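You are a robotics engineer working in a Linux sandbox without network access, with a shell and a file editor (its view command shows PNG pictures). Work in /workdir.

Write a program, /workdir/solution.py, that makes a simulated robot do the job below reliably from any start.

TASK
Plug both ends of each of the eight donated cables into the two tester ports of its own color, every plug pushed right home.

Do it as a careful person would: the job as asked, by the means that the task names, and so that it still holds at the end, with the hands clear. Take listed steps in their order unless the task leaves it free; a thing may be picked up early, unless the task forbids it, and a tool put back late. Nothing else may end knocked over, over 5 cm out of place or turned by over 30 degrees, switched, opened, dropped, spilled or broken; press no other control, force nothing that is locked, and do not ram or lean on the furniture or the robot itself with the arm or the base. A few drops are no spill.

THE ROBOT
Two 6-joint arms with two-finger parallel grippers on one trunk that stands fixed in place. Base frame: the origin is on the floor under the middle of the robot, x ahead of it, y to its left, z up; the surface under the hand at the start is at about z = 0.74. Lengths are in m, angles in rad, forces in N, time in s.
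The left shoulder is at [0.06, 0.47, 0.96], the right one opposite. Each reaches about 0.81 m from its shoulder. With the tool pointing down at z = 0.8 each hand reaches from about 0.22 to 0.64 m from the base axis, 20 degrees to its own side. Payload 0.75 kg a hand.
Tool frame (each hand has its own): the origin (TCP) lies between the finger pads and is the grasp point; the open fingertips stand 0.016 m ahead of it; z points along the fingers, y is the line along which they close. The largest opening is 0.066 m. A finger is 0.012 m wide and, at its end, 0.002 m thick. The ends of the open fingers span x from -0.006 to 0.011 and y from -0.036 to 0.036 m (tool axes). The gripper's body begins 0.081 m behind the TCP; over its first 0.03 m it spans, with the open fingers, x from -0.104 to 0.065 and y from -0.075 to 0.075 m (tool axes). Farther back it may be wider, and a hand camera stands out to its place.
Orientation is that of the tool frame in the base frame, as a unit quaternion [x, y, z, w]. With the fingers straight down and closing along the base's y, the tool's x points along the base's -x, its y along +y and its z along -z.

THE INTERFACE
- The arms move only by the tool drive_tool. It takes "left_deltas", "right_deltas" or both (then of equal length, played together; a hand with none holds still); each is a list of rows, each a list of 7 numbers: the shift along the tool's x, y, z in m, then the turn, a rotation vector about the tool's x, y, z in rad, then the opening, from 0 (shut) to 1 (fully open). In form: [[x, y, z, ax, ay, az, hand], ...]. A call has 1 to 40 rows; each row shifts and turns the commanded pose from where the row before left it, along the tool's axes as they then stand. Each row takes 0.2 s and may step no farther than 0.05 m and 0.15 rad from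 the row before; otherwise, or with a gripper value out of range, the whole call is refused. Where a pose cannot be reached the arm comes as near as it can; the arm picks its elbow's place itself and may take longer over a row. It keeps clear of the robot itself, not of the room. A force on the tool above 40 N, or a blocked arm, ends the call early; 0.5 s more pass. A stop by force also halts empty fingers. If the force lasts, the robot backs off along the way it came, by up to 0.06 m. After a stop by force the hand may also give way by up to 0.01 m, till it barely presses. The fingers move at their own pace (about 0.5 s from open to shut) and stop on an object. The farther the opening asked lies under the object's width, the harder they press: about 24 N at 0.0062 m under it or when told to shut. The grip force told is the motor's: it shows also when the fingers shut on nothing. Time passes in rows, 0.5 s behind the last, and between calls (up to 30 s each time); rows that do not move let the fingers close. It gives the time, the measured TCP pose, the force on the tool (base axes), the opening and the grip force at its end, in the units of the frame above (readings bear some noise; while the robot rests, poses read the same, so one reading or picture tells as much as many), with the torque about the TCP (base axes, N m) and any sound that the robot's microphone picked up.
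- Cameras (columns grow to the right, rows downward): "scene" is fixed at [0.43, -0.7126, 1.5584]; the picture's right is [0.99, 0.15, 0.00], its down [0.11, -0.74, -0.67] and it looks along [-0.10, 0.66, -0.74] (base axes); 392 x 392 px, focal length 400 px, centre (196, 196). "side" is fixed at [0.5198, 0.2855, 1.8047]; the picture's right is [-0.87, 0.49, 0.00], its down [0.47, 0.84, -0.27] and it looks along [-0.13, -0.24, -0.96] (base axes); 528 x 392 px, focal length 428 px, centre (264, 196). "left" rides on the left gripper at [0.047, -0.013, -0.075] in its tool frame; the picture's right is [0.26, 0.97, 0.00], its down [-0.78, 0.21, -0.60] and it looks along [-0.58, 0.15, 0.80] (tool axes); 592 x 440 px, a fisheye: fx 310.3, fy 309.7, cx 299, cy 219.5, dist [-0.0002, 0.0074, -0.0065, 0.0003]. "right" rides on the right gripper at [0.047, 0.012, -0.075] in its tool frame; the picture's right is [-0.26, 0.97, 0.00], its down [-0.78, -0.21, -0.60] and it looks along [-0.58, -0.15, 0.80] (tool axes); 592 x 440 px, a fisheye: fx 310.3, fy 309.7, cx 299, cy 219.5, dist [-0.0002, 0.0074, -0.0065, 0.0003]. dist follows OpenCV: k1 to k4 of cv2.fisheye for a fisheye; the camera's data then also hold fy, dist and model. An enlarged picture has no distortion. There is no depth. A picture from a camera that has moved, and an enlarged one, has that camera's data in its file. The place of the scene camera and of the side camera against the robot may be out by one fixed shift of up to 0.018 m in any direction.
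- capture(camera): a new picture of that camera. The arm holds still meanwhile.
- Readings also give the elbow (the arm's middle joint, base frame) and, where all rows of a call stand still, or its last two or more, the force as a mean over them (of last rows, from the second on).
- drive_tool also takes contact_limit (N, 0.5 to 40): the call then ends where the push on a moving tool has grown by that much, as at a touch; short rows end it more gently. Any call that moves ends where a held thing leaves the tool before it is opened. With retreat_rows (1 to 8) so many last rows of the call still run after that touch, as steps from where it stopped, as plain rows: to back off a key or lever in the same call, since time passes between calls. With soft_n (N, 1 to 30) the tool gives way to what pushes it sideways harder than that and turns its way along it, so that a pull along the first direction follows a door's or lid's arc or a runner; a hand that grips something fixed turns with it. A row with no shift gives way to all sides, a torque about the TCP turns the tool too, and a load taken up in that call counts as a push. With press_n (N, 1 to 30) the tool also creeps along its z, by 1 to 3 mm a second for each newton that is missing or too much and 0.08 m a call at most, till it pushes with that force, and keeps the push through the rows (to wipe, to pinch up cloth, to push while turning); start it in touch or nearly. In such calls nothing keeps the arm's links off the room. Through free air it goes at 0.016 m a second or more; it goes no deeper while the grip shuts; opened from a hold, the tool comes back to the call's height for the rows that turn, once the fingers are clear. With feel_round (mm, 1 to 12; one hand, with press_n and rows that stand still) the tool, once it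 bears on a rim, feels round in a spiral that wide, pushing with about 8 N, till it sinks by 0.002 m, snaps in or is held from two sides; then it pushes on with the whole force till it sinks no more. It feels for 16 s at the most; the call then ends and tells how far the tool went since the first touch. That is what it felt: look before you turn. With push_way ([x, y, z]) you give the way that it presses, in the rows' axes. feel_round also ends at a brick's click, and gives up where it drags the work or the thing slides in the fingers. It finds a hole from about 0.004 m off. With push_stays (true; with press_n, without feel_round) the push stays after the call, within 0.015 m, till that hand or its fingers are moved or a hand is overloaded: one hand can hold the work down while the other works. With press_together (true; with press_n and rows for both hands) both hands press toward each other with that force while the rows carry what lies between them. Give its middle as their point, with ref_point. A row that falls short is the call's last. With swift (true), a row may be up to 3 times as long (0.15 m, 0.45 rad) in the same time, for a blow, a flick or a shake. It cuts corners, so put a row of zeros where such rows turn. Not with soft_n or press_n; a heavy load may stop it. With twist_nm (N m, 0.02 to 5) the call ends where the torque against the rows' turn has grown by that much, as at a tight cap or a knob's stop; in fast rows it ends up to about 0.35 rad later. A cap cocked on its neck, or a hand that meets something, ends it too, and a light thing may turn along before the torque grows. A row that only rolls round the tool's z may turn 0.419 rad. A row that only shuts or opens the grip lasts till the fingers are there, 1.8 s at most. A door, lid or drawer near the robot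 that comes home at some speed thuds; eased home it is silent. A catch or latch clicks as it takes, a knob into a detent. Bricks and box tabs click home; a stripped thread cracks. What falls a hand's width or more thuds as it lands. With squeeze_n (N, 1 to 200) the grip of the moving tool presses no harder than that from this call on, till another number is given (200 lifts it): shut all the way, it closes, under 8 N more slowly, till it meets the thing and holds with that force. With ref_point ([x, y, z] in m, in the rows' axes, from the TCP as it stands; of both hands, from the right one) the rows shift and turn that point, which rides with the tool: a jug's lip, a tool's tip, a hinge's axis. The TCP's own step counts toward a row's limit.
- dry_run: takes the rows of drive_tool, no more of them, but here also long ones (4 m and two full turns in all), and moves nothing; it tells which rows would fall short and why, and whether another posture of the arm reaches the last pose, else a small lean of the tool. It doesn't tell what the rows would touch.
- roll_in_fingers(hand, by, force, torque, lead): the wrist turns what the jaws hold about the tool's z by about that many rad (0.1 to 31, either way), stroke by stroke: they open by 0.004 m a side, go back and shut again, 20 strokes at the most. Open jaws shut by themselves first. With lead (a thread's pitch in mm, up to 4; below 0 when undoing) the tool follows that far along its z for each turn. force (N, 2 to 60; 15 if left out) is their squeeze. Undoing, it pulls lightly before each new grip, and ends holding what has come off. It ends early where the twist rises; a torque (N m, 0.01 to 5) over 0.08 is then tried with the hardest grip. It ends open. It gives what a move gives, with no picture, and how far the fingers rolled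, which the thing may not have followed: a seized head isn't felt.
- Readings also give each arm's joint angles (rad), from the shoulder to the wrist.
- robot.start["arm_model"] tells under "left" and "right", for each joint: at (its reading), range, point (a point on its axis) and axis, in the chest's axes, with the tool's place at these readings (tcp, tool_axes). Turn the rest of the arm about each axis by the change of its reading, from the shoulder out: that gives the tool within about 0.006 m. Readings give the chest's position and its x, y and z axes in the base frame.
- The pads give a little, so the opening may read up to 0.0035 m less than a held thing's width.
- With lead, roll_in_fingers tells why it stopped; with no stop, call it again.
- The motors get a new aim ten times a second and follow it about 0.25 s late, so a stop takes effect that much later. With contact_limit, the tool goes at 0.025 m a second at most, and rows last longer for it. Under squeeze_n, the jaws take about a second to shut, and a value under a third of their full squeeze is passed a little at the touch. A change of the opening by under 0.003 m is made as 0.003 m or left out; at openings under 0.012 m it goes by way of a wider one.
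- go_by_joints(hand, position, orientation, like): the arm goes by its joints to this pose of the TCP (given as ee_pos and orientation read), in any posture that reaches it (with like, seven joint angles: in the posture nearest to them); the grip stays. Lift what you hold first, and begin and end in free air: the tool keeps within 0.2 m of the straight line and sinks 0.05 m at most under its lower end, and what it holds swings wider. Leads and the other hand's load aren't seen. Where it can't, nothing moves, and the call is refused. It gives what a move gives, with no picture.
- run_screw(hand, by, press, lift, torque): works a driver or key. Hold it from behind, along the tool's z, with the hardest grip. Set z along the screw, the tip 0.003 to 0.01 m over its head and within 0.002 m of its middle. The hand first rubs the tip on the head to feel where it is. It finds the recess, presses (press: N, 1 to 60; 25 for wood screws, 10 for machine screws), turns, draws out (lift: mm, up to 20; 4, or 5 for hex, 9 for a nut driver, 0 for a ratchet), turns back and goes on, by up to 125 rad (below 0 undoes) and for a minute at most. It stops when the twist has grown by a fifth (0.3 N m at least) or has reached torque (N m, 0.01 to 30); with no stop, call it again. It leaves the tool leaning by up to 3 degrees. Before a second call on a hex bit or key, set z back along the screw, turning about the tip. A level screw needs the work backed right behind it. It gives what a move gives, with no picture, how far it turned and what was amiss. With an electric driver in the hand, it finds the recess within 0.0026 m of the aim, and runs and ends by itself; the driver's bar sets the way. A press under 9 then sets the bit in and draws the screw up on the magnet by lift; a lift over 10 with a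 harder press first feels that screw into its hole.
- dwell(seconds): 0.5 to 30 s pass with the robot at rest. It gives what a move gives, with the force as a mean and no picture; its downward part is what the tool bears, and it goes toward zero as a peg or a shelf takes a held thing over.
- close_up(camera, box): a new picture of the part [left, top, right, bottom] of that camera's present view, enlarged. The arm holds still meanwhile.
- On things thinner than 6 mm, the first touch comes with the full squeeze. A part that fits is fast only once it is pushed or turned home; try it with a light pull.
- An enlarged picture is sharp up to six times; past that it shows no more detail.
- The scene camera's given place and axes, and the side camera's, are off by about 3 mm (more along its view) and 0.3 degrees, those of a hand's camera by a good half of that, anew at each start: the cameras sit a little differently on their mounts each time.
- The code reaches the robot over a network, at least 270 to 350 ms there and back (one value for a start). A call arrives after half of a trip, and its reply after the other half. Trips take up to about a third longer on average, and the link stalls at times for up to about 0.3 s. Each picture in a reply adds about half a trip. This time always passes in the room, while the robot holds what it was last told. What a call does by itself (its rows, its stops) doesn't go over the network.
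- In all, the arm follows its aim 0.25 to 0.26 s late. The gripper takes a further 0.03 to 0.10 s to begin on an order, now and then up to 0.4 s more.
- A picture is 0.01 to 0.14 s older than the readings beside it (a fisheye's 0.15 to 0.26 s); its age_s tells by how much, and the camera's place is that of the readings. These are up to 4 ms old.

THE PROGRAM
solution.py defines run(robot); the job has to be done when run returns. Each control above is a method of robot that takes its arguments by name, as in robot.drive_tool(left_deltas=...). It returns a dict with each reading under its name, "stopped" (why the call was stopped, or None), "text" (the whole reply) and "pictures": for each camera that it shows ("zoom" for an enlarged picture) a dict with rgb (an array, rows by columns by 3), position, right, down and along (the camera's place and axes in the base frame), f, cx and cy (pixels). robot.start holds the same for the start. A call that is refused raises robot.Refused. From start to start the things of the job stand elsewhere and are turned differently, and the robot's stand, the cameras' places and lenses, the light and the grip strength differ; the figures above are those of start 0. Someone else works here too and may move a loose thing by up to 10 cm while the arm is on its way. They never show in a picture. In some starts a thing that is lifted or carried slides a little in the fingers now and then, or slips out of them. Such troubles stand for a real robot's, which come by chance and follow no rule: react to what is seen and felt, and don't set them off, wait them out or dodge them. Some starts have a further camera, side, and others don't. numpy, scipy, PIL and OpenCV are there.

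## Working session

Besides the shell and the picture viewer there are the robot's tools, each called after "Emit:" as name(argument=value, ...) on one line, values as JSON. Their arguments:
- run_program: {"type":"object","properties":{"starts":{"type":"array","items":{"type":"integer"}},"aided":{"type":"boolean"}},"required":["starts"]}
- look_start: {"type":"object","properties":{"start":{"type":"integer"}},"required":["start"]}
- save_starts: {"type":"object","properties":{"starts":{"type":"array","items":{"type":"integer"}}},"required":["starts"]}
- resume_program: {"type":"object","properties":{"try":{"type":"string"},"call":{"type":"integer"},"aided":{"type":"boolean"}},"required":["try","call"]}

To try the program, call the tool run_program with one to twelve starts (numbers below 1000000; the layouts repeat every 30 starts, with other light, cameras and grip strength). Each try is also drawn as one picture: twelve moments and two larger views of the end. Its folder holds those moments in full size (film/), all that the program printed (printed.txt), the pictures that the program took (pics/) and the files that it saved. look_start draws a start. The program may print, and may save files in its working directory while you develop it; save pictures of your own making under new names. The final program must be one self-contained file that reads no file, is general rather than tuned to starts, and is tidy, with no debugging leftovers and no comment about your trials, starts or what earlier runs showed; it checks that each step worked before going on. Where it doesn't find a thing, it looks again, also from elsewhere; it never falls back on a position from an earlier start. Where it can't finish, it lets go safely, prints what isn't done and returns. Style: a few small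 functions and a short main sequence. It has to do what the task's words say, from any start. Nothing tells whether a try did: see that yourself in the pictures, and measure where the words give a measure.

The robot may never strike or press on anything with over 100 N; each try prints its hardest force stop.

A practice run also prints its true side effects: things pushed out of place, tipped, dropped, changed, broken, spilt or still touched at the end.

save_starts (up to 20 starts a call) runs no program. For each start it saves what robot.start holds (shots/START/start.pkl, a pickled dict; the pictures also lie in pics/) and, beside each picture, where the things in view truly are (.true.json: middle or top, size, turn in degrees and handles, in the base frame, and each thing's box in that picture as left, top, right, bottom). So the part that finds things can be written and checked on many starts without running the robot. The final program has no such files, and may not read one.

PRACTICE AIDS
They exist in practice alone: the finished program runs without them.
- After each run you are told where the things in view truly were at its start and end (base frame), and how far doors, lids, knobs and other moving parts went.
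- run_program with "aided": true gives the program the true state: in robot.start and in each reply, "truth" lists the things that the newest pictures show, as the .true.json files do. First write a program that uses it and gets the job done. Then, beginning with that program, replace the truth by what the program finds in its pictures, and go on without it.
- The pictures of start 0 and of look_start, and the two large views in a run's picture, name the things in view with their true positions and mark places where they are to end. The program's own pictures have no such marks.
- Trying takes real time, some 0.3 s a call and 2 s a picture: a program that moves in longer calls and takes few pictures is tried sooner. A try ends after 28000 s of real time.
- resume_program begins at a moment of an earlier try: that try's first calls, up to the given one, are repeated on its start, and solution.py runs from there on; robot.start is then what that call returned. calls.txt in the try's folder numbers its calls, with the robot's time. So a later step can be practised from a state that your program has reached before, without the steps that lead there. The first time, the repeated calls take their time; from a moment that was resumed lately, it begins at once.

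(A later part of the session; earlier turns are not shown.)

View /workdir/v/a.png

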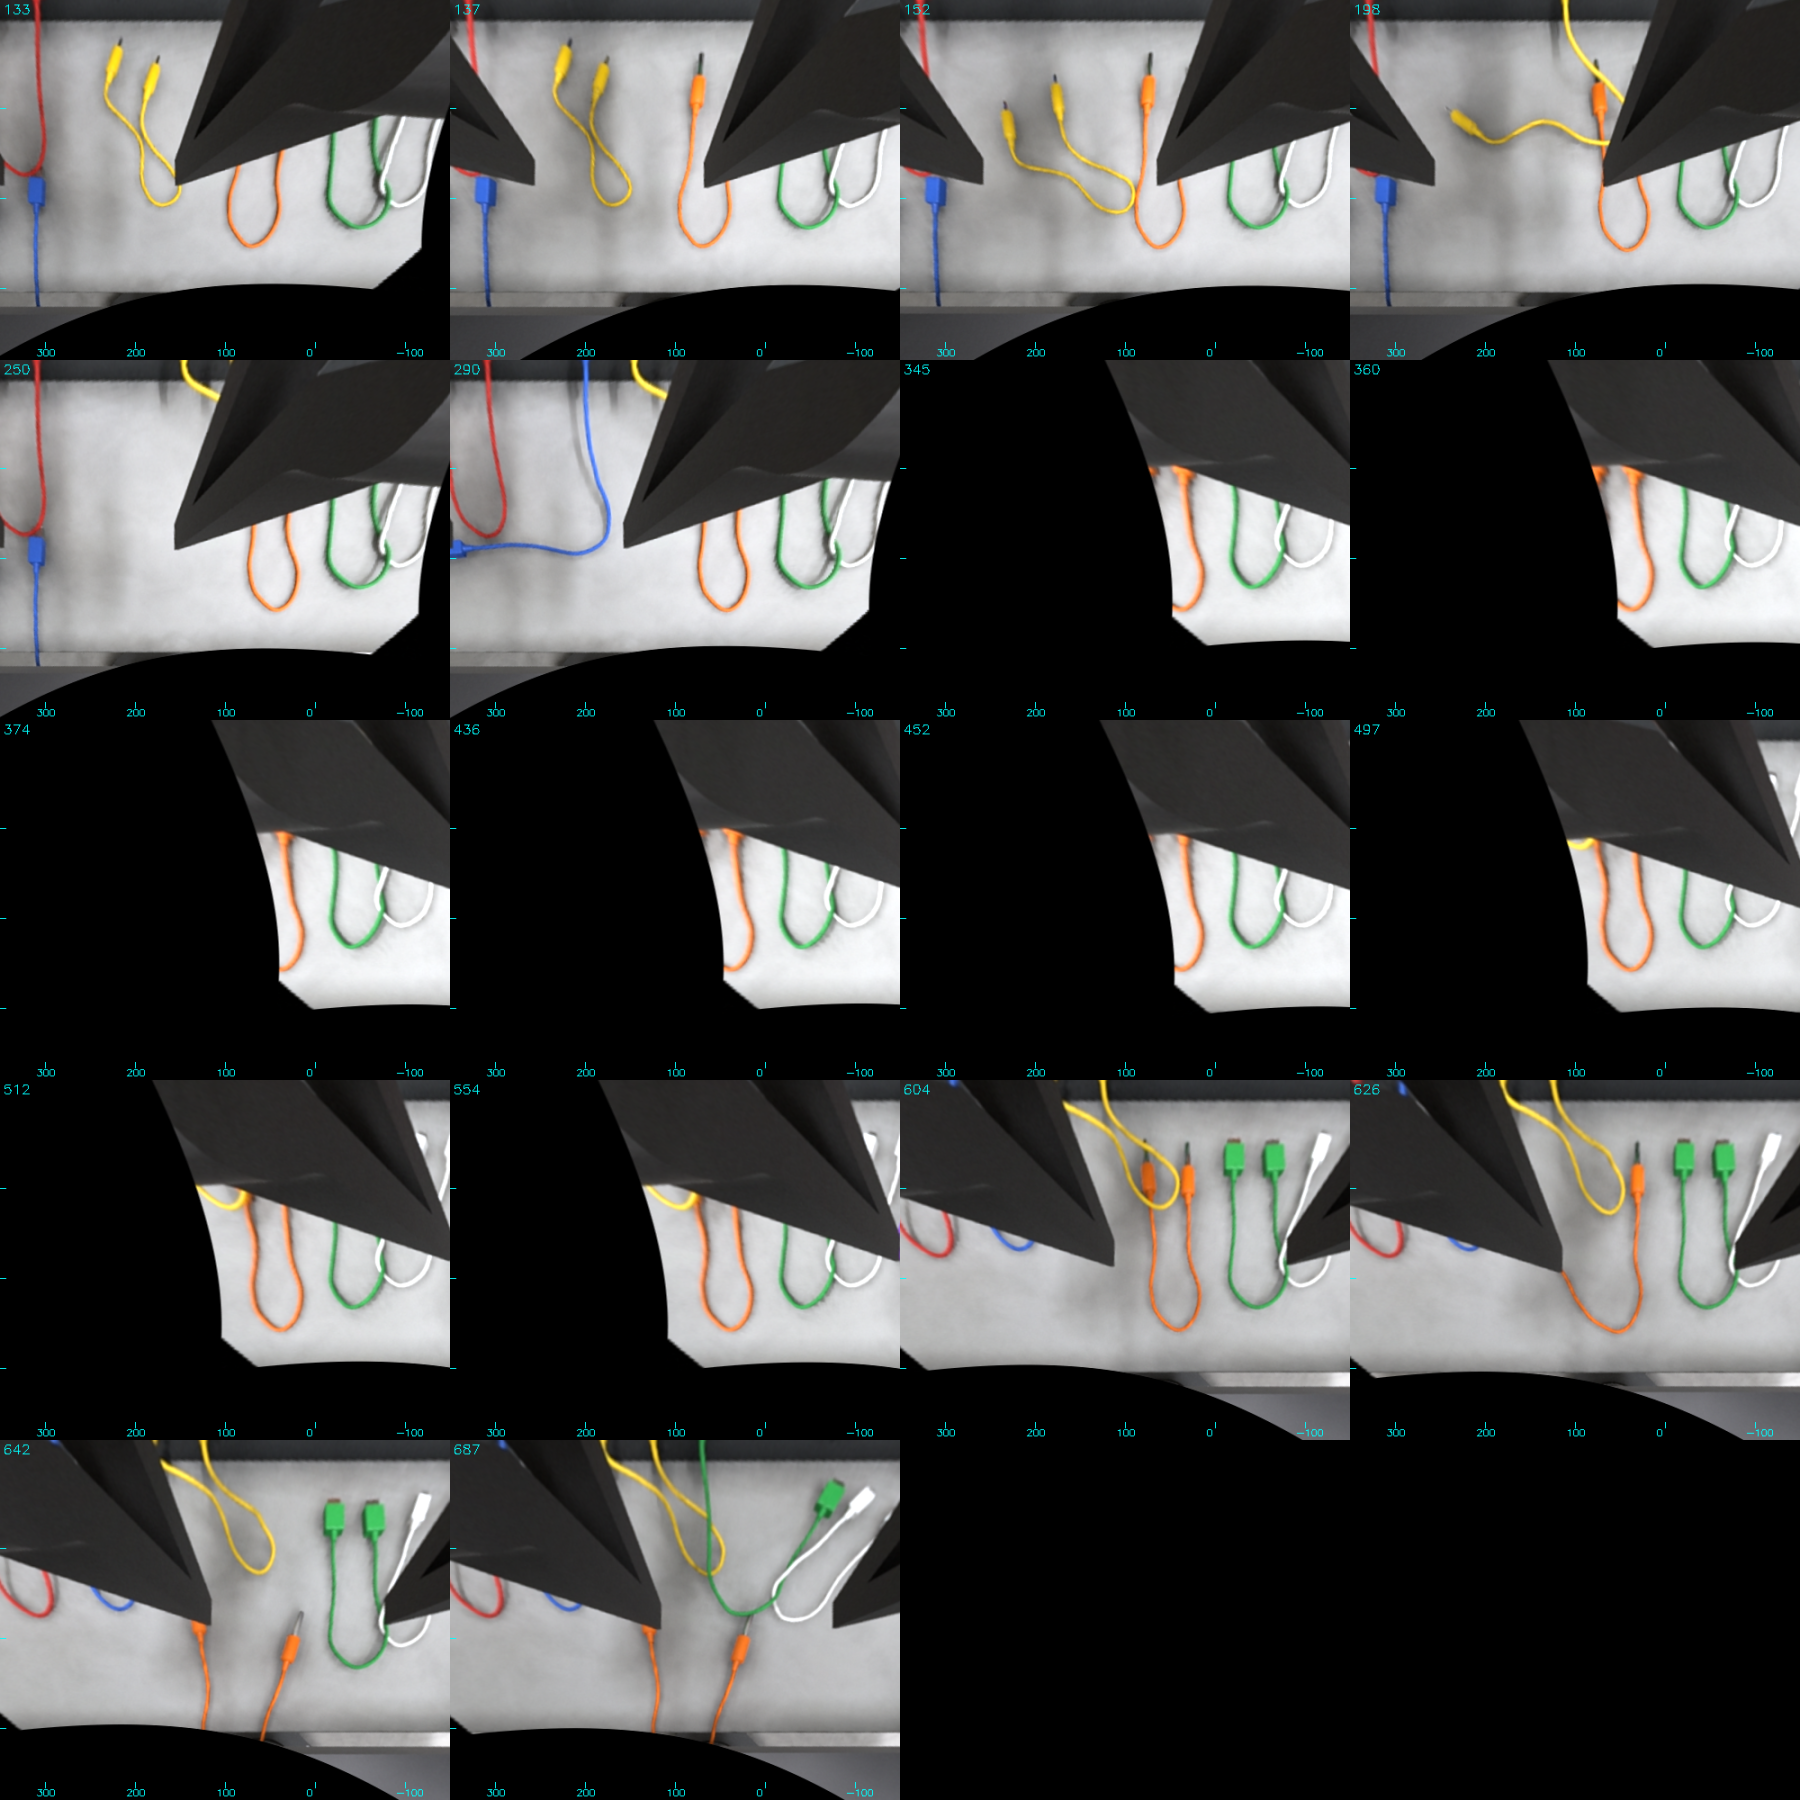

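```bash
cd /workdir && ls src tools && wc -l src/*.py && cat src/g_job.py
```

```text
src:
a_base.py
b_tester.py
c_kin.py
c_plug.py
c_spot.py
d_hand.py
e_plan.py
f_act.py
g_job.py
y_dev.py

tools:
__pycache__
brief.py
build.sh
cam0.py
desync.py
dev.py
drives.py
ends.py
exp.py
final.sh
fitkin.py
go.sh
maps.py
mont.py
pics.py
plot.py
stack.sh
sum.py
t_bias.py
t_cal.py
t_dims.py
t_dims2.py
t_drift.py
t_dry.py
t_gap2.py
t_gaps.py
t_guard.py
t_guard2.py
t_hand.py
t_k.py
t_layout.py
t_meas.py
t_order.py
t_over.py
t_port.py
t_push.py
t_reach.py
t_reg.py
t_review.py
t_spot.py
t_spot2.py
t_top.py
t_twin.py
whites.py
  166 src/a_base.py
  126 src/b_tester.py
   85 src/c_kin.py
  113 src/c_plug.py
   70 src/c_spot.py
  248 src/d_hand.py
  140 src/e_plan.py
  315 src/f_act.py
  364 src/g_job.py
  115 src/y_dev.py
 1742 total


# ---------------------------------------------------------------- the job

PORTS = [port for colour in range(8) for port in ports_of(colour)]
ORDER, ROUNDS = (0, 1, 2, 7, 6, 3, 5, 4), 3
FAULTS = (Setback, np.linalg.LinAlgError, ValueError, cv2.error)


class Bench:
    """The two hands, the state of the ports and what was last seen on the table."""

    def __init__(self, robot):
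        self.filled, self.snapped, self.home, self.begun, self.presses = set(), set(), set(), set(), Counter()
        self.plugs, self.mirages, self.jams, self.tables = [], [], [], []
        self.hands = [Hand(robot, side, self.filled) for side in ("left", "right")]

    def use(self, hand):
        for other in self.hands:
            if other is not hand and not other.parked:
                other.travel(self.parking(other))
                other.parked = True
        return hand

    def parking(self, hand):
        return tool_pose([-0.2, self.middle() + 0.33 * hand.sign, 0.25])

    def hand_near(self, y):
        return self.hands[int(y < self.middle())]

    def base(self):
        """Where the robot stands, going by the places of its two shoulders."""
        left, right = (carry(hand.calibration.origin(), hand.chain.points[0]) for hand in self.hands)
        facing = turn("z", np.arctan2(right[0] - left[0], left[1] - right[1]))
        return pose((left + right) / 2, facing) @ pose(-np.mean([hand.chain.points[0] for hand in self.hands], axis=0))

    def middle(self):
        """Where the robot's middle plane meets the tester."""
        return carry(self.base(), [0.4, 0, TABLE_Z])[1]

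    def shut_lanes(self, but=None):
        return {port.colour for port in self.filled} - {but}

    def open_ports(self, colour):
        return [port for port in ports_of(colour) if port not in self.filled]

    def loose(self, colour):
        return [plug for plug in self.plugs if plug.colour == colour]


def calibrate(bench):
    """Each hand looks at the tester from several places, which shows how its arm's readings are off."""
    for hand in bench.hands:
        bench.use(hand)
        for x, y, z, yaw in ((-0.25, 0.3, 0.2, 0), (-0.25, 0.18, 0.18, 0.26), (-0.25, 0.05, 0.18, -0.17),
                             (-0.13, 0.1, 0.11, 0.17), (-0.12, 0.28, 0.1, -0.17)):
            hand.travel(tool_pose([x, bench.middle() + hand.sign * y, z], hand.sign * yaw, 0.3))
            hand.look()


def overlaps(plug, others):
    """Whether one of the others, of the same colour, takes up the same place."""
    return any(other.colour == plug.colour and np.all(abs(inverse(other.where) @ plug.where)[:2, 3] < (0.024, 0.011))
               for other in others)


def survey(bench, colour):
    """Finds the loose plugs around a colour's ports, looking farther afield till that colour's are all seen."""
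    bench.tables, sightings = [], []
    lane = np.clip(panel_y(colour), -0.28, 0.28)
    for count, (x, aside) in enumerate(((-0.25, 0), (-0.15, 0), (-0.2, 0.12), (-0.2, -0.12), (-0.2, 0.3), (-0.2, -0.3))):
        y = np.clip(lane + aside, -0.38, 0.38)
        hand = bench.use(bench.hand_near(y))
        hand.opening = FULL_OPENING
        hand.travel(hand.first_easy([tool_pose([x, y, 0.19], 0, tilt) for tilt in ALL_TILTS[3:7]]))
        bench.tables.append(TableMap(hand.look()))
        sightings += [(score, Plug(c, PORT_KINDS[c][0], where)) for c in range(8) if bench.open_ports(c)
                      for score, where in spot_plugs(bench.tables[-1], c) if abs(where[1, 3] - y) < 0.25]
        bench.plugs = []
        for score, plug in sorted(sightings, key=lambda sighting: -sighting[0]):
            if (score > (0.9 if count < 3 else 0.8) and len(bench.loose(plug.colour)) < len(bench.open_ports(plug.colour))
                    and not overlaps(plug, bench.plugs + bench.mirages)):
                bench.plugs.append(plug)
        if count and len(bench.loose(colour)) == len(bench.open_ports(colour)):
            break
    print(" survey", count + 1, *["%s(%d %d %d)" % (COLOURS[p.colour][:3], *(1000 * p.where[:2, 3]), np.degrees(heading(p.where))) for p in sorted(bench.plugs, key=lambda p: p.colour) if abs(p.where[1, 3] - lane) < 0.2])  #DEV


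def free_places(bench, plug, wish, shut_lanes):
    """Places where a plug can be laid down, the best first."""
    points = np.mgrid[BACK_X - 0.01:-0.09:0.01, -0.42:0.421:0.01].reshape(2, -1).T
    cost = np.linalg.norm(points - wish, axis=1)
    for table in bench.tables:
        others = cv2.blur((table.things & (table.labels != plug.colour)).astype(np.float32), (33, 45))
        cost += 0.3 * table.read(others, points) / len(bench.tables)
    for colour in shut_lanes:
        cost[np.any([in_lane(points + margin, colour) for margin in ((0.02, 0), (0, 0.012), (0, -0.012))], axis=0)] = np.inf
    for other in bench.plugs:
        if not overlaps(other, [plug]):
            cost[np.all(abs(points - other.where[:2, 3]) < (0.055, 0.033), axis=1)] = np.inf
    return [pose([*points[i], plug.kind.height / 2]) for i in np.argsort(cost)[:150] if cost[i] < np.inf]


def inserter(bench, where, port, lenience=0):
    """The hand that can take a plug from there and push it into the port with ease, if there is one."""
    hand, ease = best((hand, -plan_insertion(hand, where, port)[0]) for hand in bench.hands)
    easiest = min(min(hand.efforts[port])[0] for hand in bench.hands)
    return hand if -ease < (1.2 + 0.3 * lenience) * max(31, easiest + 3) else None


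def end_for_end(plug):
    """Whether a plug points back at the robot, and the half turn by which it is then taken."""
    backward = abs(heading(plug.where)) > 2.1
    return backward, pose(rotation=turn("z", np.pi * backward))


def relocate(bench, plug, wish, shut_lanes, port=None, hoist=False):
    """Lays a plug down near the wished place; with a port, where it can be taken to that port from.

    One that points back at the robot is only turned part of the way. With hoist, its cable is first drawn up there.
    """
    hand = bench.use(min(bench.hands, key=lambda hand: plan_handling(hand, plug.where @ end_for_end(plug)[1])[0]
                         + min(plan_handling(hand, pose([*wish, 0.006]))[0], 45)))
    plug, table = inspect(hand, plug)
    backward, flip = end_for_end(plug)
    along = 0 if backward else plan_grip(table, plug, overlaps(plug, bench.jams))
    if not backward and plan_handling(hand, plug.where, None, along)[0] == HARDEST:
        along = ON_SLEEVE
    places = free_places(bench, plug, wish, shut_lanes)
    handy = (place for place in places[:40] if port is None or all(
        inserter(bench, place @ twist([-0.012, 0, 0, 0, 0, yaw]), port) for yaw in (-0.2, 0.2)))
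    turned = [place @ twist([0, 0, 0, 0, 0, share * heading(plug.where)]) @ flip for share in (0.5, 0.7) for place in places[:40:2]]
    plug = plug._replace(where=plug.where @ flip)
    if plan_handling(hand, plug.where, None, along)[0] == HARDEST:
        raise Setback("the plug is out of reach")
    for place in turned if backward else chain(handy, places, turned):
        if min(hand.effort(grip_pose(place, tilt)) for tilt in ALL_TILTS[1::2]) < 40:
            effort, tilt, skew = plan_handling(hand, plug.where, place, along)
            if effort < HARDEST:
                print("  to", fmt(place)[[0, 1, 5]], hand.side, "tilt %d skew %d" % (np.degrees(tilt), np.degrees(skew)))  #DEV
                pick(hand, plug, table, tilt, skew, along)
                if hoist:
                    draw_up(hand, place, bench.shut_lanes())
                return lay(hand, place, bench.shut_lanes(plug.colour))
    raise Setback("there is no place to lay the plug")


def retreat(bench, plug):
    """The place behind the lanes where a plug can go without running into its twin, which follows along its own cable."""
    wish = np.array([BACK_X, plug.where[1, 3]])
    for twin in bench.loose(plug.colour):
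        now, then = carry(inverse(twin.where), [plug.where[:3, 3], [*wish, 0]])[:, 1]
        if twin is not plug and abs(heading(twin.where)) < 0.9:
            wish[1] += np.sign(now) * np.clip(0.04 - np.sign(now) * then, 0, 0.06)
    return wish


def plug_in(bench, plug, port, tried):
    """Takes a plug to its port, or first to where a hand can do that."""
    hand, along = inserter(bench, plug.where, port, tried[port]), ON_BODY
    if hand:
        plug, table = inspect(bench.use(hand), plug)
        port = port if plug.kind == port_kind(port) else Port(port.colour, -port.side)
        along = plan_grip(table, plug, overlaps(plug, bench.jams))
    if not hand or not inserter(bench, plug.where, port, tried[port] + 0.2) or along == ON_SLEEVE:
        tried[port] += 1
        return relocate(bench, plug, (-0.14, port_pose(port)[1, 3]), bench.shut_lanes(plug.colour), port)
    effort, tilt, roll = plan_insertion(hand, plug.where, port)
    print("  insert", port, hand.side, "effort %.0f tilt %d roll %d" % (effort, np.degrees(tilt), np.degrees(roll)))  #DEV
    if port in bench.filled or effort == np.inf:
        raise Setback("the plug can't be taken to its port")
    pick(hand, plug, table, tilt, 0, along)
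    insert(hand, port, roll, bench.shut_lanes(plug.colour))
    bench.filled.add(port)
    if hand.snapped:
        bench.snapped.add(port)


def first_side(bench, colour):
    """The side (1 is left) to plug in first: the one that leads on the way to the lane, unless that hems its twin in."""
    mine, shut = bench.loose(colour), bench.shut_lanes()
    side = 1 if panel_y(colour) > np.mean([plug.where[1, 3] for plug in mine]) else -1
    twin = min(mine, key=lambda plug: side * plug.where[1, 3])
    return -side if colour + side in shut and colour - side not in shut and twin.where[0, 3] > LOOP_X else side


def obstacles(bench, colour):
    """The other cables' plugs that would be swept along or buried by this one; once it is half in, those near its ports."""
    mine, others = bench.loose(colour), [plug for plug in bench.plugs if plug.colour != colour]
    if colour in bench.shut_lanes():
        return [other for other in others if in_lane(other.where[:3, 3], colour) and other.where[0, 3] > -0.12]
    return [other for other in others if in_lane(other.where[:3, 3], colour) or any(sweeps(plug, other) for plug in mine)]


def can_wait_for(bench, colour, other):
    """Whether this cable's plugs get to their ports without crossing the other's lane."""
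    side = np.sign(other - colour)
    return other not in bench.begun and colour not in bench.shut_lanes() and all(
        side * (plug.where[1, 3] - panel_y(other)) > LANE_HALF for plug in bench.loose(colour))


def caught_in(bench, colour):
    """The far lanes that this cable has been dragged into; it is likely to be looped through the cable plugged in there."""
    points = np.mgrid[LOOP_X:-0.02:0.001, -0.4:0.4:0.001].reshape(2, -1).T
    mine = [points[table.read(table.labels, points) == colour] for table in bench.tables]
    return [lane for lane in bench.shut_lanes() if abs(lane - colour) > 1 and max(in_lane(seen, lane).sum() for seen in mine) > 350]


def unhook(bench, colour, lane):
    """Pulls a cable right out of the loop in that lane, which would twist its flat plugs and tug at them."""
    plug = min(bench.loose(colour), key=lambda plug: min(plan_handling(hand, plug.where)[0] for hand in bench.hands))
    print(" unhook from", COLOURS[lane])  #DEV
    relocate(bench, plug, (BACK_X, panel_y(lane) + 0.47 * np.sign(lane - colour)), bench.shut_lanes(), hoist=True)


def next_step(bench, colour, tried):
    """Does the one thing that this cable needs next: frees it, makes room for it, or plugs one end in."""
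    survey(bench, colour)
    if not bench.loose(colour):
        raise Setback("the plug can't be found")
    for lane in caught_in(bench, colour):
        if colour not in bench.shut_lanes() and not PORT_KINDS[colour][0].round and tried["unhooking"] < 2:
            tried["unhooking"] += 1
            return unhook(bench, colour, lane)
    side, in_the_way = first_side(bench, colour), obstacles(bench, colour)
    mine = sorted(bench.loose(colour), key=lambda plug: -side * plug.where[1, 3])
    port = max(bench.open_ports(colour), key=lambda port: side * port.side)
    for other in in_the_way:
        if len(mine) == 2 and can_wait_for(bench, colour, other.colour):
            print(" wait for", COLOURS[other.colour])  #DEV
            return plug_cable(bench, other.colour)
    if in_the_way and tried["clearing"] < 6:
        tried["clearing"] += 1
        plug = max(in_the_way, key=lambda plug: plug.where[0, 3] - 2 * abs(retreat(bench, plug)[1] - plug.where[1, 3]))
        print(" clear", COLOURS[plug.colour])  #DEV
        return relocate(bench, plug, retreat(bench, plug), bench.shut_lanes() | {colour})
    x, gap = mine[-1].where[0, 3], side * (port_pose(port)[1, 3] - mine[-1].where[1, 3])
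    if len(mine) == 2 and gap < (0.11 if x > -0.09 else 0.025) and tried["spreading"] < 3:
        tried["spreading"] += 1
        print(" spread")  #DEV
        room = 0.05 if colour + side in bench.shut_lanes() else max(gap, 0.08)
        return relocate(bench, mine[1], (min(x, -0.125), port_pose(port)[1, 3] - side * room), bench.shut_lanes(colour))
    plug_in(bench, mine[0], port, tried)


def review(bench, colour):
    """Sees which of a colour's ports have a plug and which of those are right home; gives the picture.

    The picture alone is good to about a millimetre, so a plug must also have snapped in or been pressed hard.
    """
    zoom = view_panel(bench.use(bench.hand_near(panel_y(colour))), colour)
    for port in ports_of(colour):
        short = shortfall(zoom, port)
        if short > 0.0025:
            bench.snapped.discard(port)
            bench.presses[port] = 0
        allowed = 0.0015 * (port in bench.snapped) + 0.0003 * min(bench.presses[port], 3)
        for record, holds in ((bench.filled, short < np.inf), (bench.home, allowed and short < allowed)):
            (record.add if holds else record.discard)(port)
    return zoom


def finish(bench, port, zoom):
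    """Presses a plug home that is only part of the way in."""
    hand = bench.use(min(bench.hands, key=lambda hand: min(hand.efforts[port])))
    press_home(hand, port, zoom)
    bench.presses[port] += 1
    if hand.snapped:
        bench.snapped.add(port)


def put_down(bench, hand, choosy):
    """Draws the held plug back from the tester and lays it at a free place, or else right there."""
    x = hand.pose[0, 3]
    hand.move(shifted(hand.pose, FORWARD * (np.clip(x, TABLE_EDGE + 0.04, -0.08) - x)), stride=0.01)
    where, shut_lanes = hand.pose @ hand.held, bench.shut_lanes(hand.plug.colour)
    places = free_places(bench, hand.plug, (-0.14, where[1, 3]), shut_lanes)[::3] if choosy else []
    lay(hand, next((place for place in places if hand.effort(place @ inverse(hand.held)) < 60), at_height(where, 0.007)), shut_lanes)


def recover(bench):
    """Sets down whatever a hand still holds and takes the hands up out of the way."""
    for hand in bench.hands:
        for attempt in range(4):
            try:
                if hand.plug and hand.width > 0.002 and attempt < 2:
                    put_down(bench, hand, attempt == 0)
                if attempt < 3 and (hand.pose[2, 3] < TRAVEL_Z - 0.02 or not hand.opening):
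                    let_go(hand)
                if attempt > 1 or hand.angles[4] < 0 or abs(hand.angles[3]) > 1.7 or distance(hand.aim, hand.read) > 0.025:
                    hand.straighten(bench.parking(hand))
                break
            except (*FAULTS, hand.robot.Refused):
                print("  recover", sys.exc_info()[1])  #DEV
                continue


def survives(bench, step, *arguments):
    """Does a step; if that goes wrong, it frees the hands and tells so."""
    try:
        step(bench, *arguments)
        bench.jams = []
    except Mirage as mirage:
        print("  MIRAGE")  #DEV
        bench.mirages.append(mirage.args[0])
    except (*FAULTS, bench.hands[0].robot.Refused) as reason:
        print("  SETBACK", "the fingers met something" if isinstance(reason, Jam) else reason, "" if isinstance(reason, Setback) else traceback.format_exc())  #DEV
        bench.jams = [reason.args[0]] if isinstance(reason, Jam) and not bench.jams else []
        recover(bench)
        return False
    return True


def advance(bench, colour, tried, unsure):
    """Checks on a cable's ports where that is due, and does what is needed next."""
    print(COLOURS[colour], "t=%d" % max(h.reply["time_s"] for h in bench.hands), mark(bench))  #DEV
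    if unsure or not bench.open_ports(colour) or bench.filled.intersection(ports_of(colour)) - bench.snapped - bench.home:
        zoom = review(bench, colour)
        for port in ports_of(colour):
            if port in bench.filled - bench.home and tried["pressing", port] < 3:
                tried["pressing", port] += 1
                return finish(bench, port, zoom)
    if bench.open_ports(colour):
        return next_step(bench, colour, tried)
    tried["all"] = 1


def plug_cable(bench, colour):
    """Works on one cable till both its plugs are seen to be home or too much has gone wrong.

    Tells whether there was nothing to do.
    """
    tried, unsure, bench.mirages = Counter(), colour in bench.shut_lanes(), []
    bench.begun.add(colour)
    for step in range(18):
        unsure = not survives(bench, advance, colour, tried, unsure)
        tried["setbacks"] += unsure
        if tried["all"] or tried["setbacks"] > 3:
            return step == 0
    return False


def plug_all(bench):
    """Fills the ports from both ends of the tester toward its middle, then goes over them again till all are home."""
    for hand in bench.hands:
        hand.base = bench.base()
        hand.efforts = {port: port_efforts(hand, port) for port in PORTS}
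    for _ in range(ROUNDS):
        bench.begun = set()
        if all([plug_cable(bench, colour) for colour in ORDER if colour not in bench.begun]):
            return


def run(robot):
    try:
        bench = Bench(robot)
    except (*FAULTS, robot.Refused) as reason:
        return print(f"Not done: no plug is in, as {reason}.")
    survives(bench, calibrate)
    plug_all(bench)
    survives(bench, Bench.use, None)
    for port in PORTS:
        if port not in bench.home:
            print(f"Not done: the {COLOURS[port.colour]} plug in the {'left' if port.side > 0 else 'right'} port isn't home.")
```

```bash
cd /workdir && cat src/f_act.py
```

```text
# ---------------------------------------------------------------- seeing a plug closely

RESTING = [0.005, 0.005, 1e-4, 1e-4, 1e-4, 0.15]
LOOSE = [0.005, 0.005, 0.003, 0.3, 0.15, 0.15]
JUST_TAKEN = [0.001, 0.001, 0.0004, 0.003, 0.01, 0.003]
FIRM = [0.0005, 0.0003, 0.0005, 0.003, 0.1, 0.003]
SLID = [0.003, 0.001, 0.0015, 0.003, 0.1, 0.003]
LEVEL_IN_PORT = [0.004, 0.0004, 0.0004, 0.001, 0.005, 0.05]
SETTLED_IN_PORT = [0.003, 0.0002, 0.0002, 0.001, 0.03, 0.05]
ASKEW_IN_PORT = [0.004, 0.0004, 0.0004, 0.03, 0.1, 0.1]
FINE = (0.003, 0.0015, 0.001)


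def best(fits):
    return max(fits, key=lambda fit: fit[1])


def identify(zoom, plug):
    """The kind and pose of a plug that fit the picture best, and how well; lying flat is preferred."""
    fits = []
    for kind in dict.fromkeys(PORT_KINDS[plug.colour]):
        trials = [(0, RESTING, 0.06)] + [(roll, LOOSE, 0) for roll in ((0,) if kind.round else (0, -0.7, 0.7, 1.57))]
        for roll, slack, bonus in trials:
            height = max(abs(np.sin(roll)) * kind.width, np.cos(roll) * kind.height) / 2
            start = pose(zoom.hit(zoom.project(plug.where[:3, 3]), height), turn("z", heading(plug.where)) @ turn("x", roll))
            where, share = fit_plug([zoom], plug.colour, kind, start, slack, (0.005, *FINE))
            sunk = max(0, -0.001 - carry(where, body_points(kind))[:, 2].min())
            fits.append((Plug(plug.colour, kind, where), share + bonus - 40 * sunk))
    print("  fits", np.round([f[1] for f in fits], 2))  #DEV
    return best(fits)


def points_backward(zoom, plug):
    """Whether the cable shows at the end that was taken for the tip."""
    axis = np.outer([1, -1], np.linspace(0.022, 0.027, 8))[..., None] * FORWARD
    front, rear = colour_signal(zoom.sample(zoom.project(carry(plug.where, axis))), plug.colour).mean(1)
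    return front > 1.2 * max(rear, 0.04)


def inspect(hand, plug):
    """Looks at a plug from just above it; gives it as it truly lies and what else lies around it."""
    hovers = [(shifted(tool_pose(plug.where[:3, 3], heading(plug.where) * share, tilt) @ pose([0, 0, -0.08]),
                       UP * 0.08 * (1 - np.cos(tilt))), 10 * (1 - share) + 8 * abs(tilt - 0.25))
              for share in (1, 0.5, 0) for tilt in ALL_TILTS]
    hover, ease = best((hover, -hand.effort(hover) - cost) for hover, cost in hovers)
    if ease == -np.inf:
        raise Setback("the plug is out of reach")
    hand.opening = 0.05
    hand.travel(hover)
    table = TableMap(hand.look())
    near = [where for _, where in spot_plugs(table, plug.colour) if distance(where, plug.where) < 0.02]
    zoom = hand.look_at(plug.where[:3, 3], 0.036)
    seen, share = identify(zoom, plug)
    if share < 0.87:
        starts = near[:1] + [seen.where @ pose(x * FORWARD) for x in (-0.006, 0, 0.006)]
        seen, share = best([(seen, share)] + [identify(zoom, plug._replace(where=where)) for where in starts])
    if points_backward(zoom, seen):
        seen, share = identify(zoom, seen._replace(where=seen.where @ pose(rotation=turn("z", np.pi))))
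    print("  inspect", seen.kind.name, fmt(seen.where), "share %.2f" % share)  #DEV
    draw(seen.kind, seen.where)  #DEV
    if share < 0.45:
        raise Mirage(plug)
    for part in (body_points(seen.kind), SLEEVE):
        table.erase(hand.view, carry(seen.where, part))
    return seen._replace(where=top_up(seen.where, seen.kind)), table


def measure(hand, slack):
    """Finds where the held plug sits between the fingers now; it may have slid or swung there."""
    expected = hand.pose @ hand.held
    zoom = hand.look_at(expected[:3, 3], 0.03)

    def fit(start, slack):
        return fit_plug([zoom], hand.plug.colour, hand.plug.kind, start, slack, FINE, "ends")

    where, share = fit(expected, slack)
    if share < 0.25 or distance(where, expected) > 0.002:
        where, share = best([(where, share + 0.02)] + [fit(expected @ twist([x, 0, 0, 0, pitch, 0]), SLID)
                                                       for x in (0, -0.004, 0.004, -0.008, 0.008) for pitch in (0, -0.25, 0.25)])
    draw(hand.plug.kind, expected, where)  #DEV
    print("  measure", fmt(inverse(expected) @ where), "share %.2f" % share)  #DEV
    if share < 0.19:
        raise Setback("the plug doesn't show in the fingers")
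    hand.held = inverse(hand.pose) @ where


def fit_in_port(views, port, slack, droops=(0,)):
    """The pose of the plug that sticks in a port, and the share of its outline that shows it."""
    kind = port_kind(port)
    return best(fit_plug(views, port.colour, kind, seated(port, depth, 0, yaw, droop), slack, FINE, "rear", HALF_BODY + kind.tip - depth)
                for depth in np.arange(kind.tip, -0.004, -0.003) for yaw in (0, -0.12, 0.12, -0.25, 0.25) for droop in droops)


def shortfall(zoom, port):
    """How far the plug in a port is from being right home; infinite if the port is empty."""
    where, share = fit_in_port([zoom], port, LEVEL_IN_PORT)
    where = fit_plug([zoom], port.colour, port_kind(port), where, SETTLED_IN_PORT, FINE[1:], "ends", HALF_BODY)[0]
    print("  port", port.side, fmt(inverse(seated(port)) @ where), "share %.2f" % share)  #DEV
    return -carry(where, HALF_BODY * FORWARD)[0] if share > 0.14 else np.inf


def view_panel(hand, colour):
    hand.opening = FULL_OPENING
    hand.travel(hand.first_easy([tool_pose([-0.1, panel_y(colour), 0.14], 0, tilt) for tilt in TILTS[1:]]))
    hand.look()
    return hand.look_at(np.array([-0.02, panel_y(colour), PORT_Z]), 0.05)


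# ---------------------------------------------------------------- moving a plug

LIFT, PAD_GIVE = 0.018, 0.0011


def pick(hand, plug, table, tilt, skew, along):
    """Brings the open fingers down on either side of a plug, clear of its neighbours, and shuts them."""
    left, right = np.clip((finger_gaps(table, plug, along) - 0.0025) / 2, 0.0015, 0.0045)
    where = skewed(plug.where, skew)
    tool = grip_pose(where @ pose([0, (left - right) / 2, 0]), tilt, along)
    hand.opening = 2 * half_width(plug.kind, along) / np.cos(skew) + 0.012 * np.tan(skew) + left + right
    try:
        hand.move(shifted(tool @ pose([0, 0, -0.028]), 0.03 * UP), tool @ pose([0, 0, -0.028]))
        lead = hand.arrive(tool @ pose([0, 0, -0.019]), tool[:3, 2], 0.0008, 3)
    except Setback:
        raise Jam(plug)
    hand.command(hand.angles_for(tool) + lead, stride=0.005, soft_n=30, contact_limit=15)
    print("  at grip", fmt(inverse(tool) @ hand.pose), hand.reply["stopped"])  #DEV
    if hand.misses(tool) > 0.007:
        raise Jam(plug)
    hand.grip(0.0)
    print("  width %.1f of %.1f" % (1000 * hand.width, 1000 * plug.kind.width), "along", 1000 * along, "gaps", 1000 * finger_gaps(table, plug, along))  #DEV
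    if hand.width < 0.002:
        raise Setback("the fingers missed the plug")
    held = inverse(hand.pose) @ where
    hand.plug = plug
    hand.held = pose(held[:3, 3] * (1, 0, 1), FINGERS_DOWN @ turn("y", -np.arctan2(-held[2, 0], -held[0, 0])))


def route(hand, goal, shut_lanes, hop=0.0):
    """Poses that take the held plug low over the table to goal, passing plugged cables at their far end.

    On a long last stretch it rises to the height hop, so as not to shove loose cables ahead of it.
    """
    start = hand.pose @ hand.held
    way = [at_height(start, max(start[2, 3] + 0.008, goal[2, 3]))]
    if any(in_lane(np.linspace(start[:3, 3], goal[:3, 3], 30), colour).any() for colour in shut_lanes):
        x = min(start[0, 3], LOOP_X + 0.02)
        height = max(way[0][2, 3], 0.045 if x > LOOP_X - 0.01 else 0)
        way = [at_height(start, height), pose([x, start[1, 3], height], start[:3, :3]), pose([x, goal[1, 3], height], goal[:3, :3])]
    if hop and distance(way[-1], goal) > 0.07:
        way += [at_height(between(way[-1], goal, share), hop) for share in (0.3, 0.95)]
    return way + [goal]


def draw_up(hand, place, shut_lanes):
    """Takes the held plug to a place and lifts it high there, which pulls its whole cable that way."""
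    low = shifted(place, UP * LIFT)
    high = next((at_height(place, z) for z in (0.3, 0.24, 0.18) if hand.effort(at_height(place, z) @ inverse(hand.held)) < np.inf), low)
    hand.bring(*route(hand, low, shut_lanes), high)
    print("  high", fmt(high), np.round(hand.wrench[:3]), "width %.1f" % (1000 * hand.width))  #DEV
    hand.look()  #DEV
    hand.robot.capture(camera="scene")  #DEV
    LOG["pics"][LOG["calls"]] = dict(pose=np.eye(4), tool=hand.pose, gains=np.ones(3), side="scene", kind="scene", args=())  #DEV
    hand.bring(low)


def let_go(hand):
    hand.plug = None
    hand.grip(min(max(hand.width + 0.009, 0.018), FULL_OPENING))
    back = hand.pose @ pose([0, 0, -0.02])
    hand.move(back, at_height(back, max(TRAVEL_Z, back[2, 3] + 0.02)))


def lay(hand, place, shut_lanes):
    """Sets the held plug down; a flat one that was taken standing on its edge is tipped over."""
    kind = hand.plug.kind
    if not kind.round and abs(hand.width + PAD_GIVE - kind.height) < 0.0006:
        place = shifted(place, 0.01 * UP)
        tipped = (place @ pose(rotation=turn("x", roll)) for roll in (0.85, -0.85))
        place = next((other for other in tipped if hand.effort(other @ inverse(hand.held)) < 80), place)
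    lowest = carry(place @ inverse(hand.held), FINGER_TIPS)[:, 2].min()
    hand.bring(*route(hand, shifted(place, UP * LIFT), shut_lanes), shifted(place, UP * max(0.0005, 0.002 - lowest)))
    let_go(hand)


# ---------------------------------------------------------------- plugging in

STEP, ENTERED, MOST_FORCE, PRESS_FORCE, SHOVE_FORCE = 0.002, 0.003, 28, 33, 35
AIMS = np.array([(0, 0, 0), (0, 0.0006, -0.0008), (0, -0.0006, 0.0008), (0, 0.0006, 0.0008), (0, -0.0006, -0.0008)])
WIGGLES = np.array([(0, 3, 0), (0, -3, 0), (0, 4.5, 0), (0, -4.5, 0), (0, 0, 5), (0, 0, -5), (0, 3, 0), (0, -3, 0)])


def tip_offset(hand, port):
    return tip_of(hand.pose @ hand.held, port)


def axis_of(hand, port, roll, aside):
    """The tool's pose as a function of the held plug's depth in the port."""
    return lambda depth: shifted(seated(port, depth, roll), aside) @ inverse(hand.held)


def strain(hand, force):
    """How far the joints have to be led for the tool to push with this force."""
    return hand.read[:3, :3] @ hand.pose[:3, :3].T @ force @ hand.chain.forward(hand.angles)[1][:3] / STIFFNESS


def approach(hand, port, roll, aside):
    """Lines the tip up just before the mouth; gives the joint lead that keeps it moving straight."""
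    axis = axis_of(hand, port, roll, aside)
    hand.move(axis(-0.02))
    hand.look()
    for _ in range(3):
        lead = hand.arrive(axis(-0.008), FORWARD, 0.0005, 2)
        for depth in (-0.005, -0.003, -0.0015):
            goal = hand.angles_for(axis(depth))
            hand.follow(goal + lead, stride=0.003, soft_n=30)
            lead = lead + 0.5 * (goal - hand.angles)
        print("   near", np.round(1000 * (tip_offset(hand, port) - aside), 1))  #DEV
        if np.linalg.norm((tip_offset(hand, port) - aside)[1:]) < 0.0007:
            break
    return lead


def push(hand, port, roll, aside, lead, first_force=8, overshoot=0.002):
    """Pushes straight in, by short steps and with growing force, till the plug snaps home, sticks or slips.

    A tip that sticks at the mouth is wiggled.
    """
    axis, force, trim, wiggles = axis_of(hand, port, roll, aside), 0.0, np.zeros(6), 0
    offset, sideways = tip_offset(hand, port) - aside, np.zeros(3)
    trace = ""  #DEV
    for _ in range(50):
        depth = offset[0]
        trim = 0.8 * trim + 0.3 * (hand.angles_for(axis(depth)) - hand.angles)
        goal = hand.angles_for(axis(depth + STEP)) + lead + trim + strain(hand, force * FORWARD + sideways)
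        if hand.bear(goal, stride=0.003, soft_n=30):
            print("  push" + trace, "SNAP" if hand.snapped else "no", "STOPPED", hand.reply["stopped"])  #DEV
            return
        offset = tip_offset(hand, port) - aside
        trace += " %.1f,%.1f,%.1f@%d/%d%s" % (*(1000 * tip_offset(hand, port)), force, np.linalg.norm(hand.wrench[:3]), "w" * bool(sideways.any()))  #DEV
        limit = max(first_force, min(6000 * offset[0] - 1, MOST_FORCE)) if offset[0] > -0.0015 else 4
        stuck = force >= limit and offset[0] - depth < 0.0004
        if (hand.snapped or offset[0] > port_kind(port).tip + overshoot or abs(offset[1:]).max() > 0.004
                or np.linalg.norm(hand.wrench[:3]) > 37 or (stuck and (abs(offset[0]) > ENTERED or wiggles == len(WIGGLES)))):
            break
        sideways, wiggles = (WIGGLES[wiggles], wiggles + 1) if stuck else (np.zeros(3), wiggles)
        force = np.clip(force + 1500 * (0.0015 - offset[0] + depth), 0, limit) * (force > 0 or offset[0] > -0.001 or offset[0] - depth < 0.0002)
    print("  push" + trace, "SNAP" if hand.snapped else "no")  #DEV
    here = hand.angles_for(axis(offset[0]))
    hand.command(here + lead - FRICTION * np.sign(hand.angles_for(axis(offset[0] + STEP)) - here) + trim, stride=0.003, soft_n=30)


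def insert(hand, port, roll, shut_lanes):
    """Brings the held plug to its port, pushes it in as far as it goes and lets go."""
    if abs(hand.width + PAD_GIVE - hand.plug.kind.width) > 0.0008:
        raise Setback("the fingers don't hold the plug by its sides")
    measure(hand, JUST_TAKEN)
    low = at_height(seated(port, -0.025 if hand.held[2, 0] < 0.5 else -0.045), 0.021)
    hand.bring(*route(hand, low, shut_lanes, 0.055))
    for aim in AIMS:
        hand.look()
        measure(hand, FIRM)
        if hand.effort(seated(port, None, roll) @ inverse(hand.held)) > 60:
            raise Setback("the plug has swung in the fingers")
        hand.snapped, aside = False, aim + (0, hand.bias, 0)
        push(hand, port, roll, aside, approach(hand, port, roll, aside))
        if hand.snapped:
            hand.bias += 0.35 * (np.clip(tip_offset(hand, port)[1], -0.001, 0.0013) - hand.bias)
        if hand.snapped or tip_offset(hand, port)[0] > ENTERED:
            return let_go(hand)
        hand.bring(seated(port, -0.015, roll), low, stride=0.006)
    raise Setback("the plug won't go in")


def hold_sleeve(tilt):
    return hold(tilt, ON_SLEEVE) @ pose([0.002, 0, 0.006])


def shove(hand, port, axis, lead):
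    """One brisk push of bounded force, for a plug that a slow one doesn't move."""
    goal = hand.angles_for(axis(tip_offset(hand, port)[0] + 0.004)) + lead + strain(hand, SHOVE_FORCE * FORWARD)
    stopped = hand.bear(goal, stride=0.03, rest=2)
    print("  shove", np.round(1000 * tip_offset(hand, port), 1), np.round(hand.wrench[:3]), "SNAP" if hand.snapped else "no", stopped)  #DEV
    if not stopped:
        hand.follow(hand.angles + SAG, stride=0.01, soft_n=30)


def press_home(hand, port, zoom):
    """Straightens a plug that is part of the way in and pushes it from behind its shoulder, where the fingers can't slip."""
    (effort, roll), tilt = min(zip(port_efforts(hand, port, hold_sleeve), TILTS))
    if effort == np.inf:
        raise Setback("the port is out of reach")
    where = fit_in_port([zoom], port, LEVEL_IN_PORT)[0]
    hand.opening = 0.05
    hand.travel(at_height(seated(port, tip_of(where, port)[0] - 0.03, roll) @ hold_sleeve(tilt), TRAVEL_Z))
    hand.look()
    where, share = fit_in_port([zoom, hand.look_at(where[:3, 3], 0.035)], port, ASKEW_IN_PORT, (0, 0.15))
    draw(port_kind(port), where)  #DEV
    print("  askew", fmt(inverse(seated(port)) @ where), np.round(1000 * tip_of(where, port), 1), "share %.2f" % share)  #DEV
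    straight = seated(port, tip_of(where, port)[0], roll)
    tool = shifted(straight, carry(where, ON_SLEEVE * FORWARD) - carry(straight, ON_SLEEVE * FORWARD)) @ hold_sleeve(tilt)
    hand.opening, behind = 0.024, shifted(tool, -0.008 * FORWARD)
    hand.move(at_height(behind, TRAVEL_Z), behind)
    lead = hand.arrive(tool, FORWARD, 0.0008, 3)
    hand.grip(0.0)
    print("  press width %.1f" % (1000 * hand.width), "tilt %d" % np.degrees(tilt), fmt(inverse(tool) @ hand.pose))  #DEV
    hand.held, hand.snapped = inverse(hold_sleeve(tilt)), False
    if 0.002 < hand.width < 0.0095:
        hand.follow(hand.angles_for(straight @ hold_sleeve(tilt)) + lead, stride=0.003, soft_n=30)
        aside = np.array([0, hand.bias, 0])
        push(hand, port, roll, aside, lead, PRESS_FORCE, 0.01)
        if not hand.snapped and abs(tip_offset(hand, port)[1:]).max() < 0.004:
            shove(hand, port, axis_of(hand, port, roll, aside), lead)
    let_go(hand)
```

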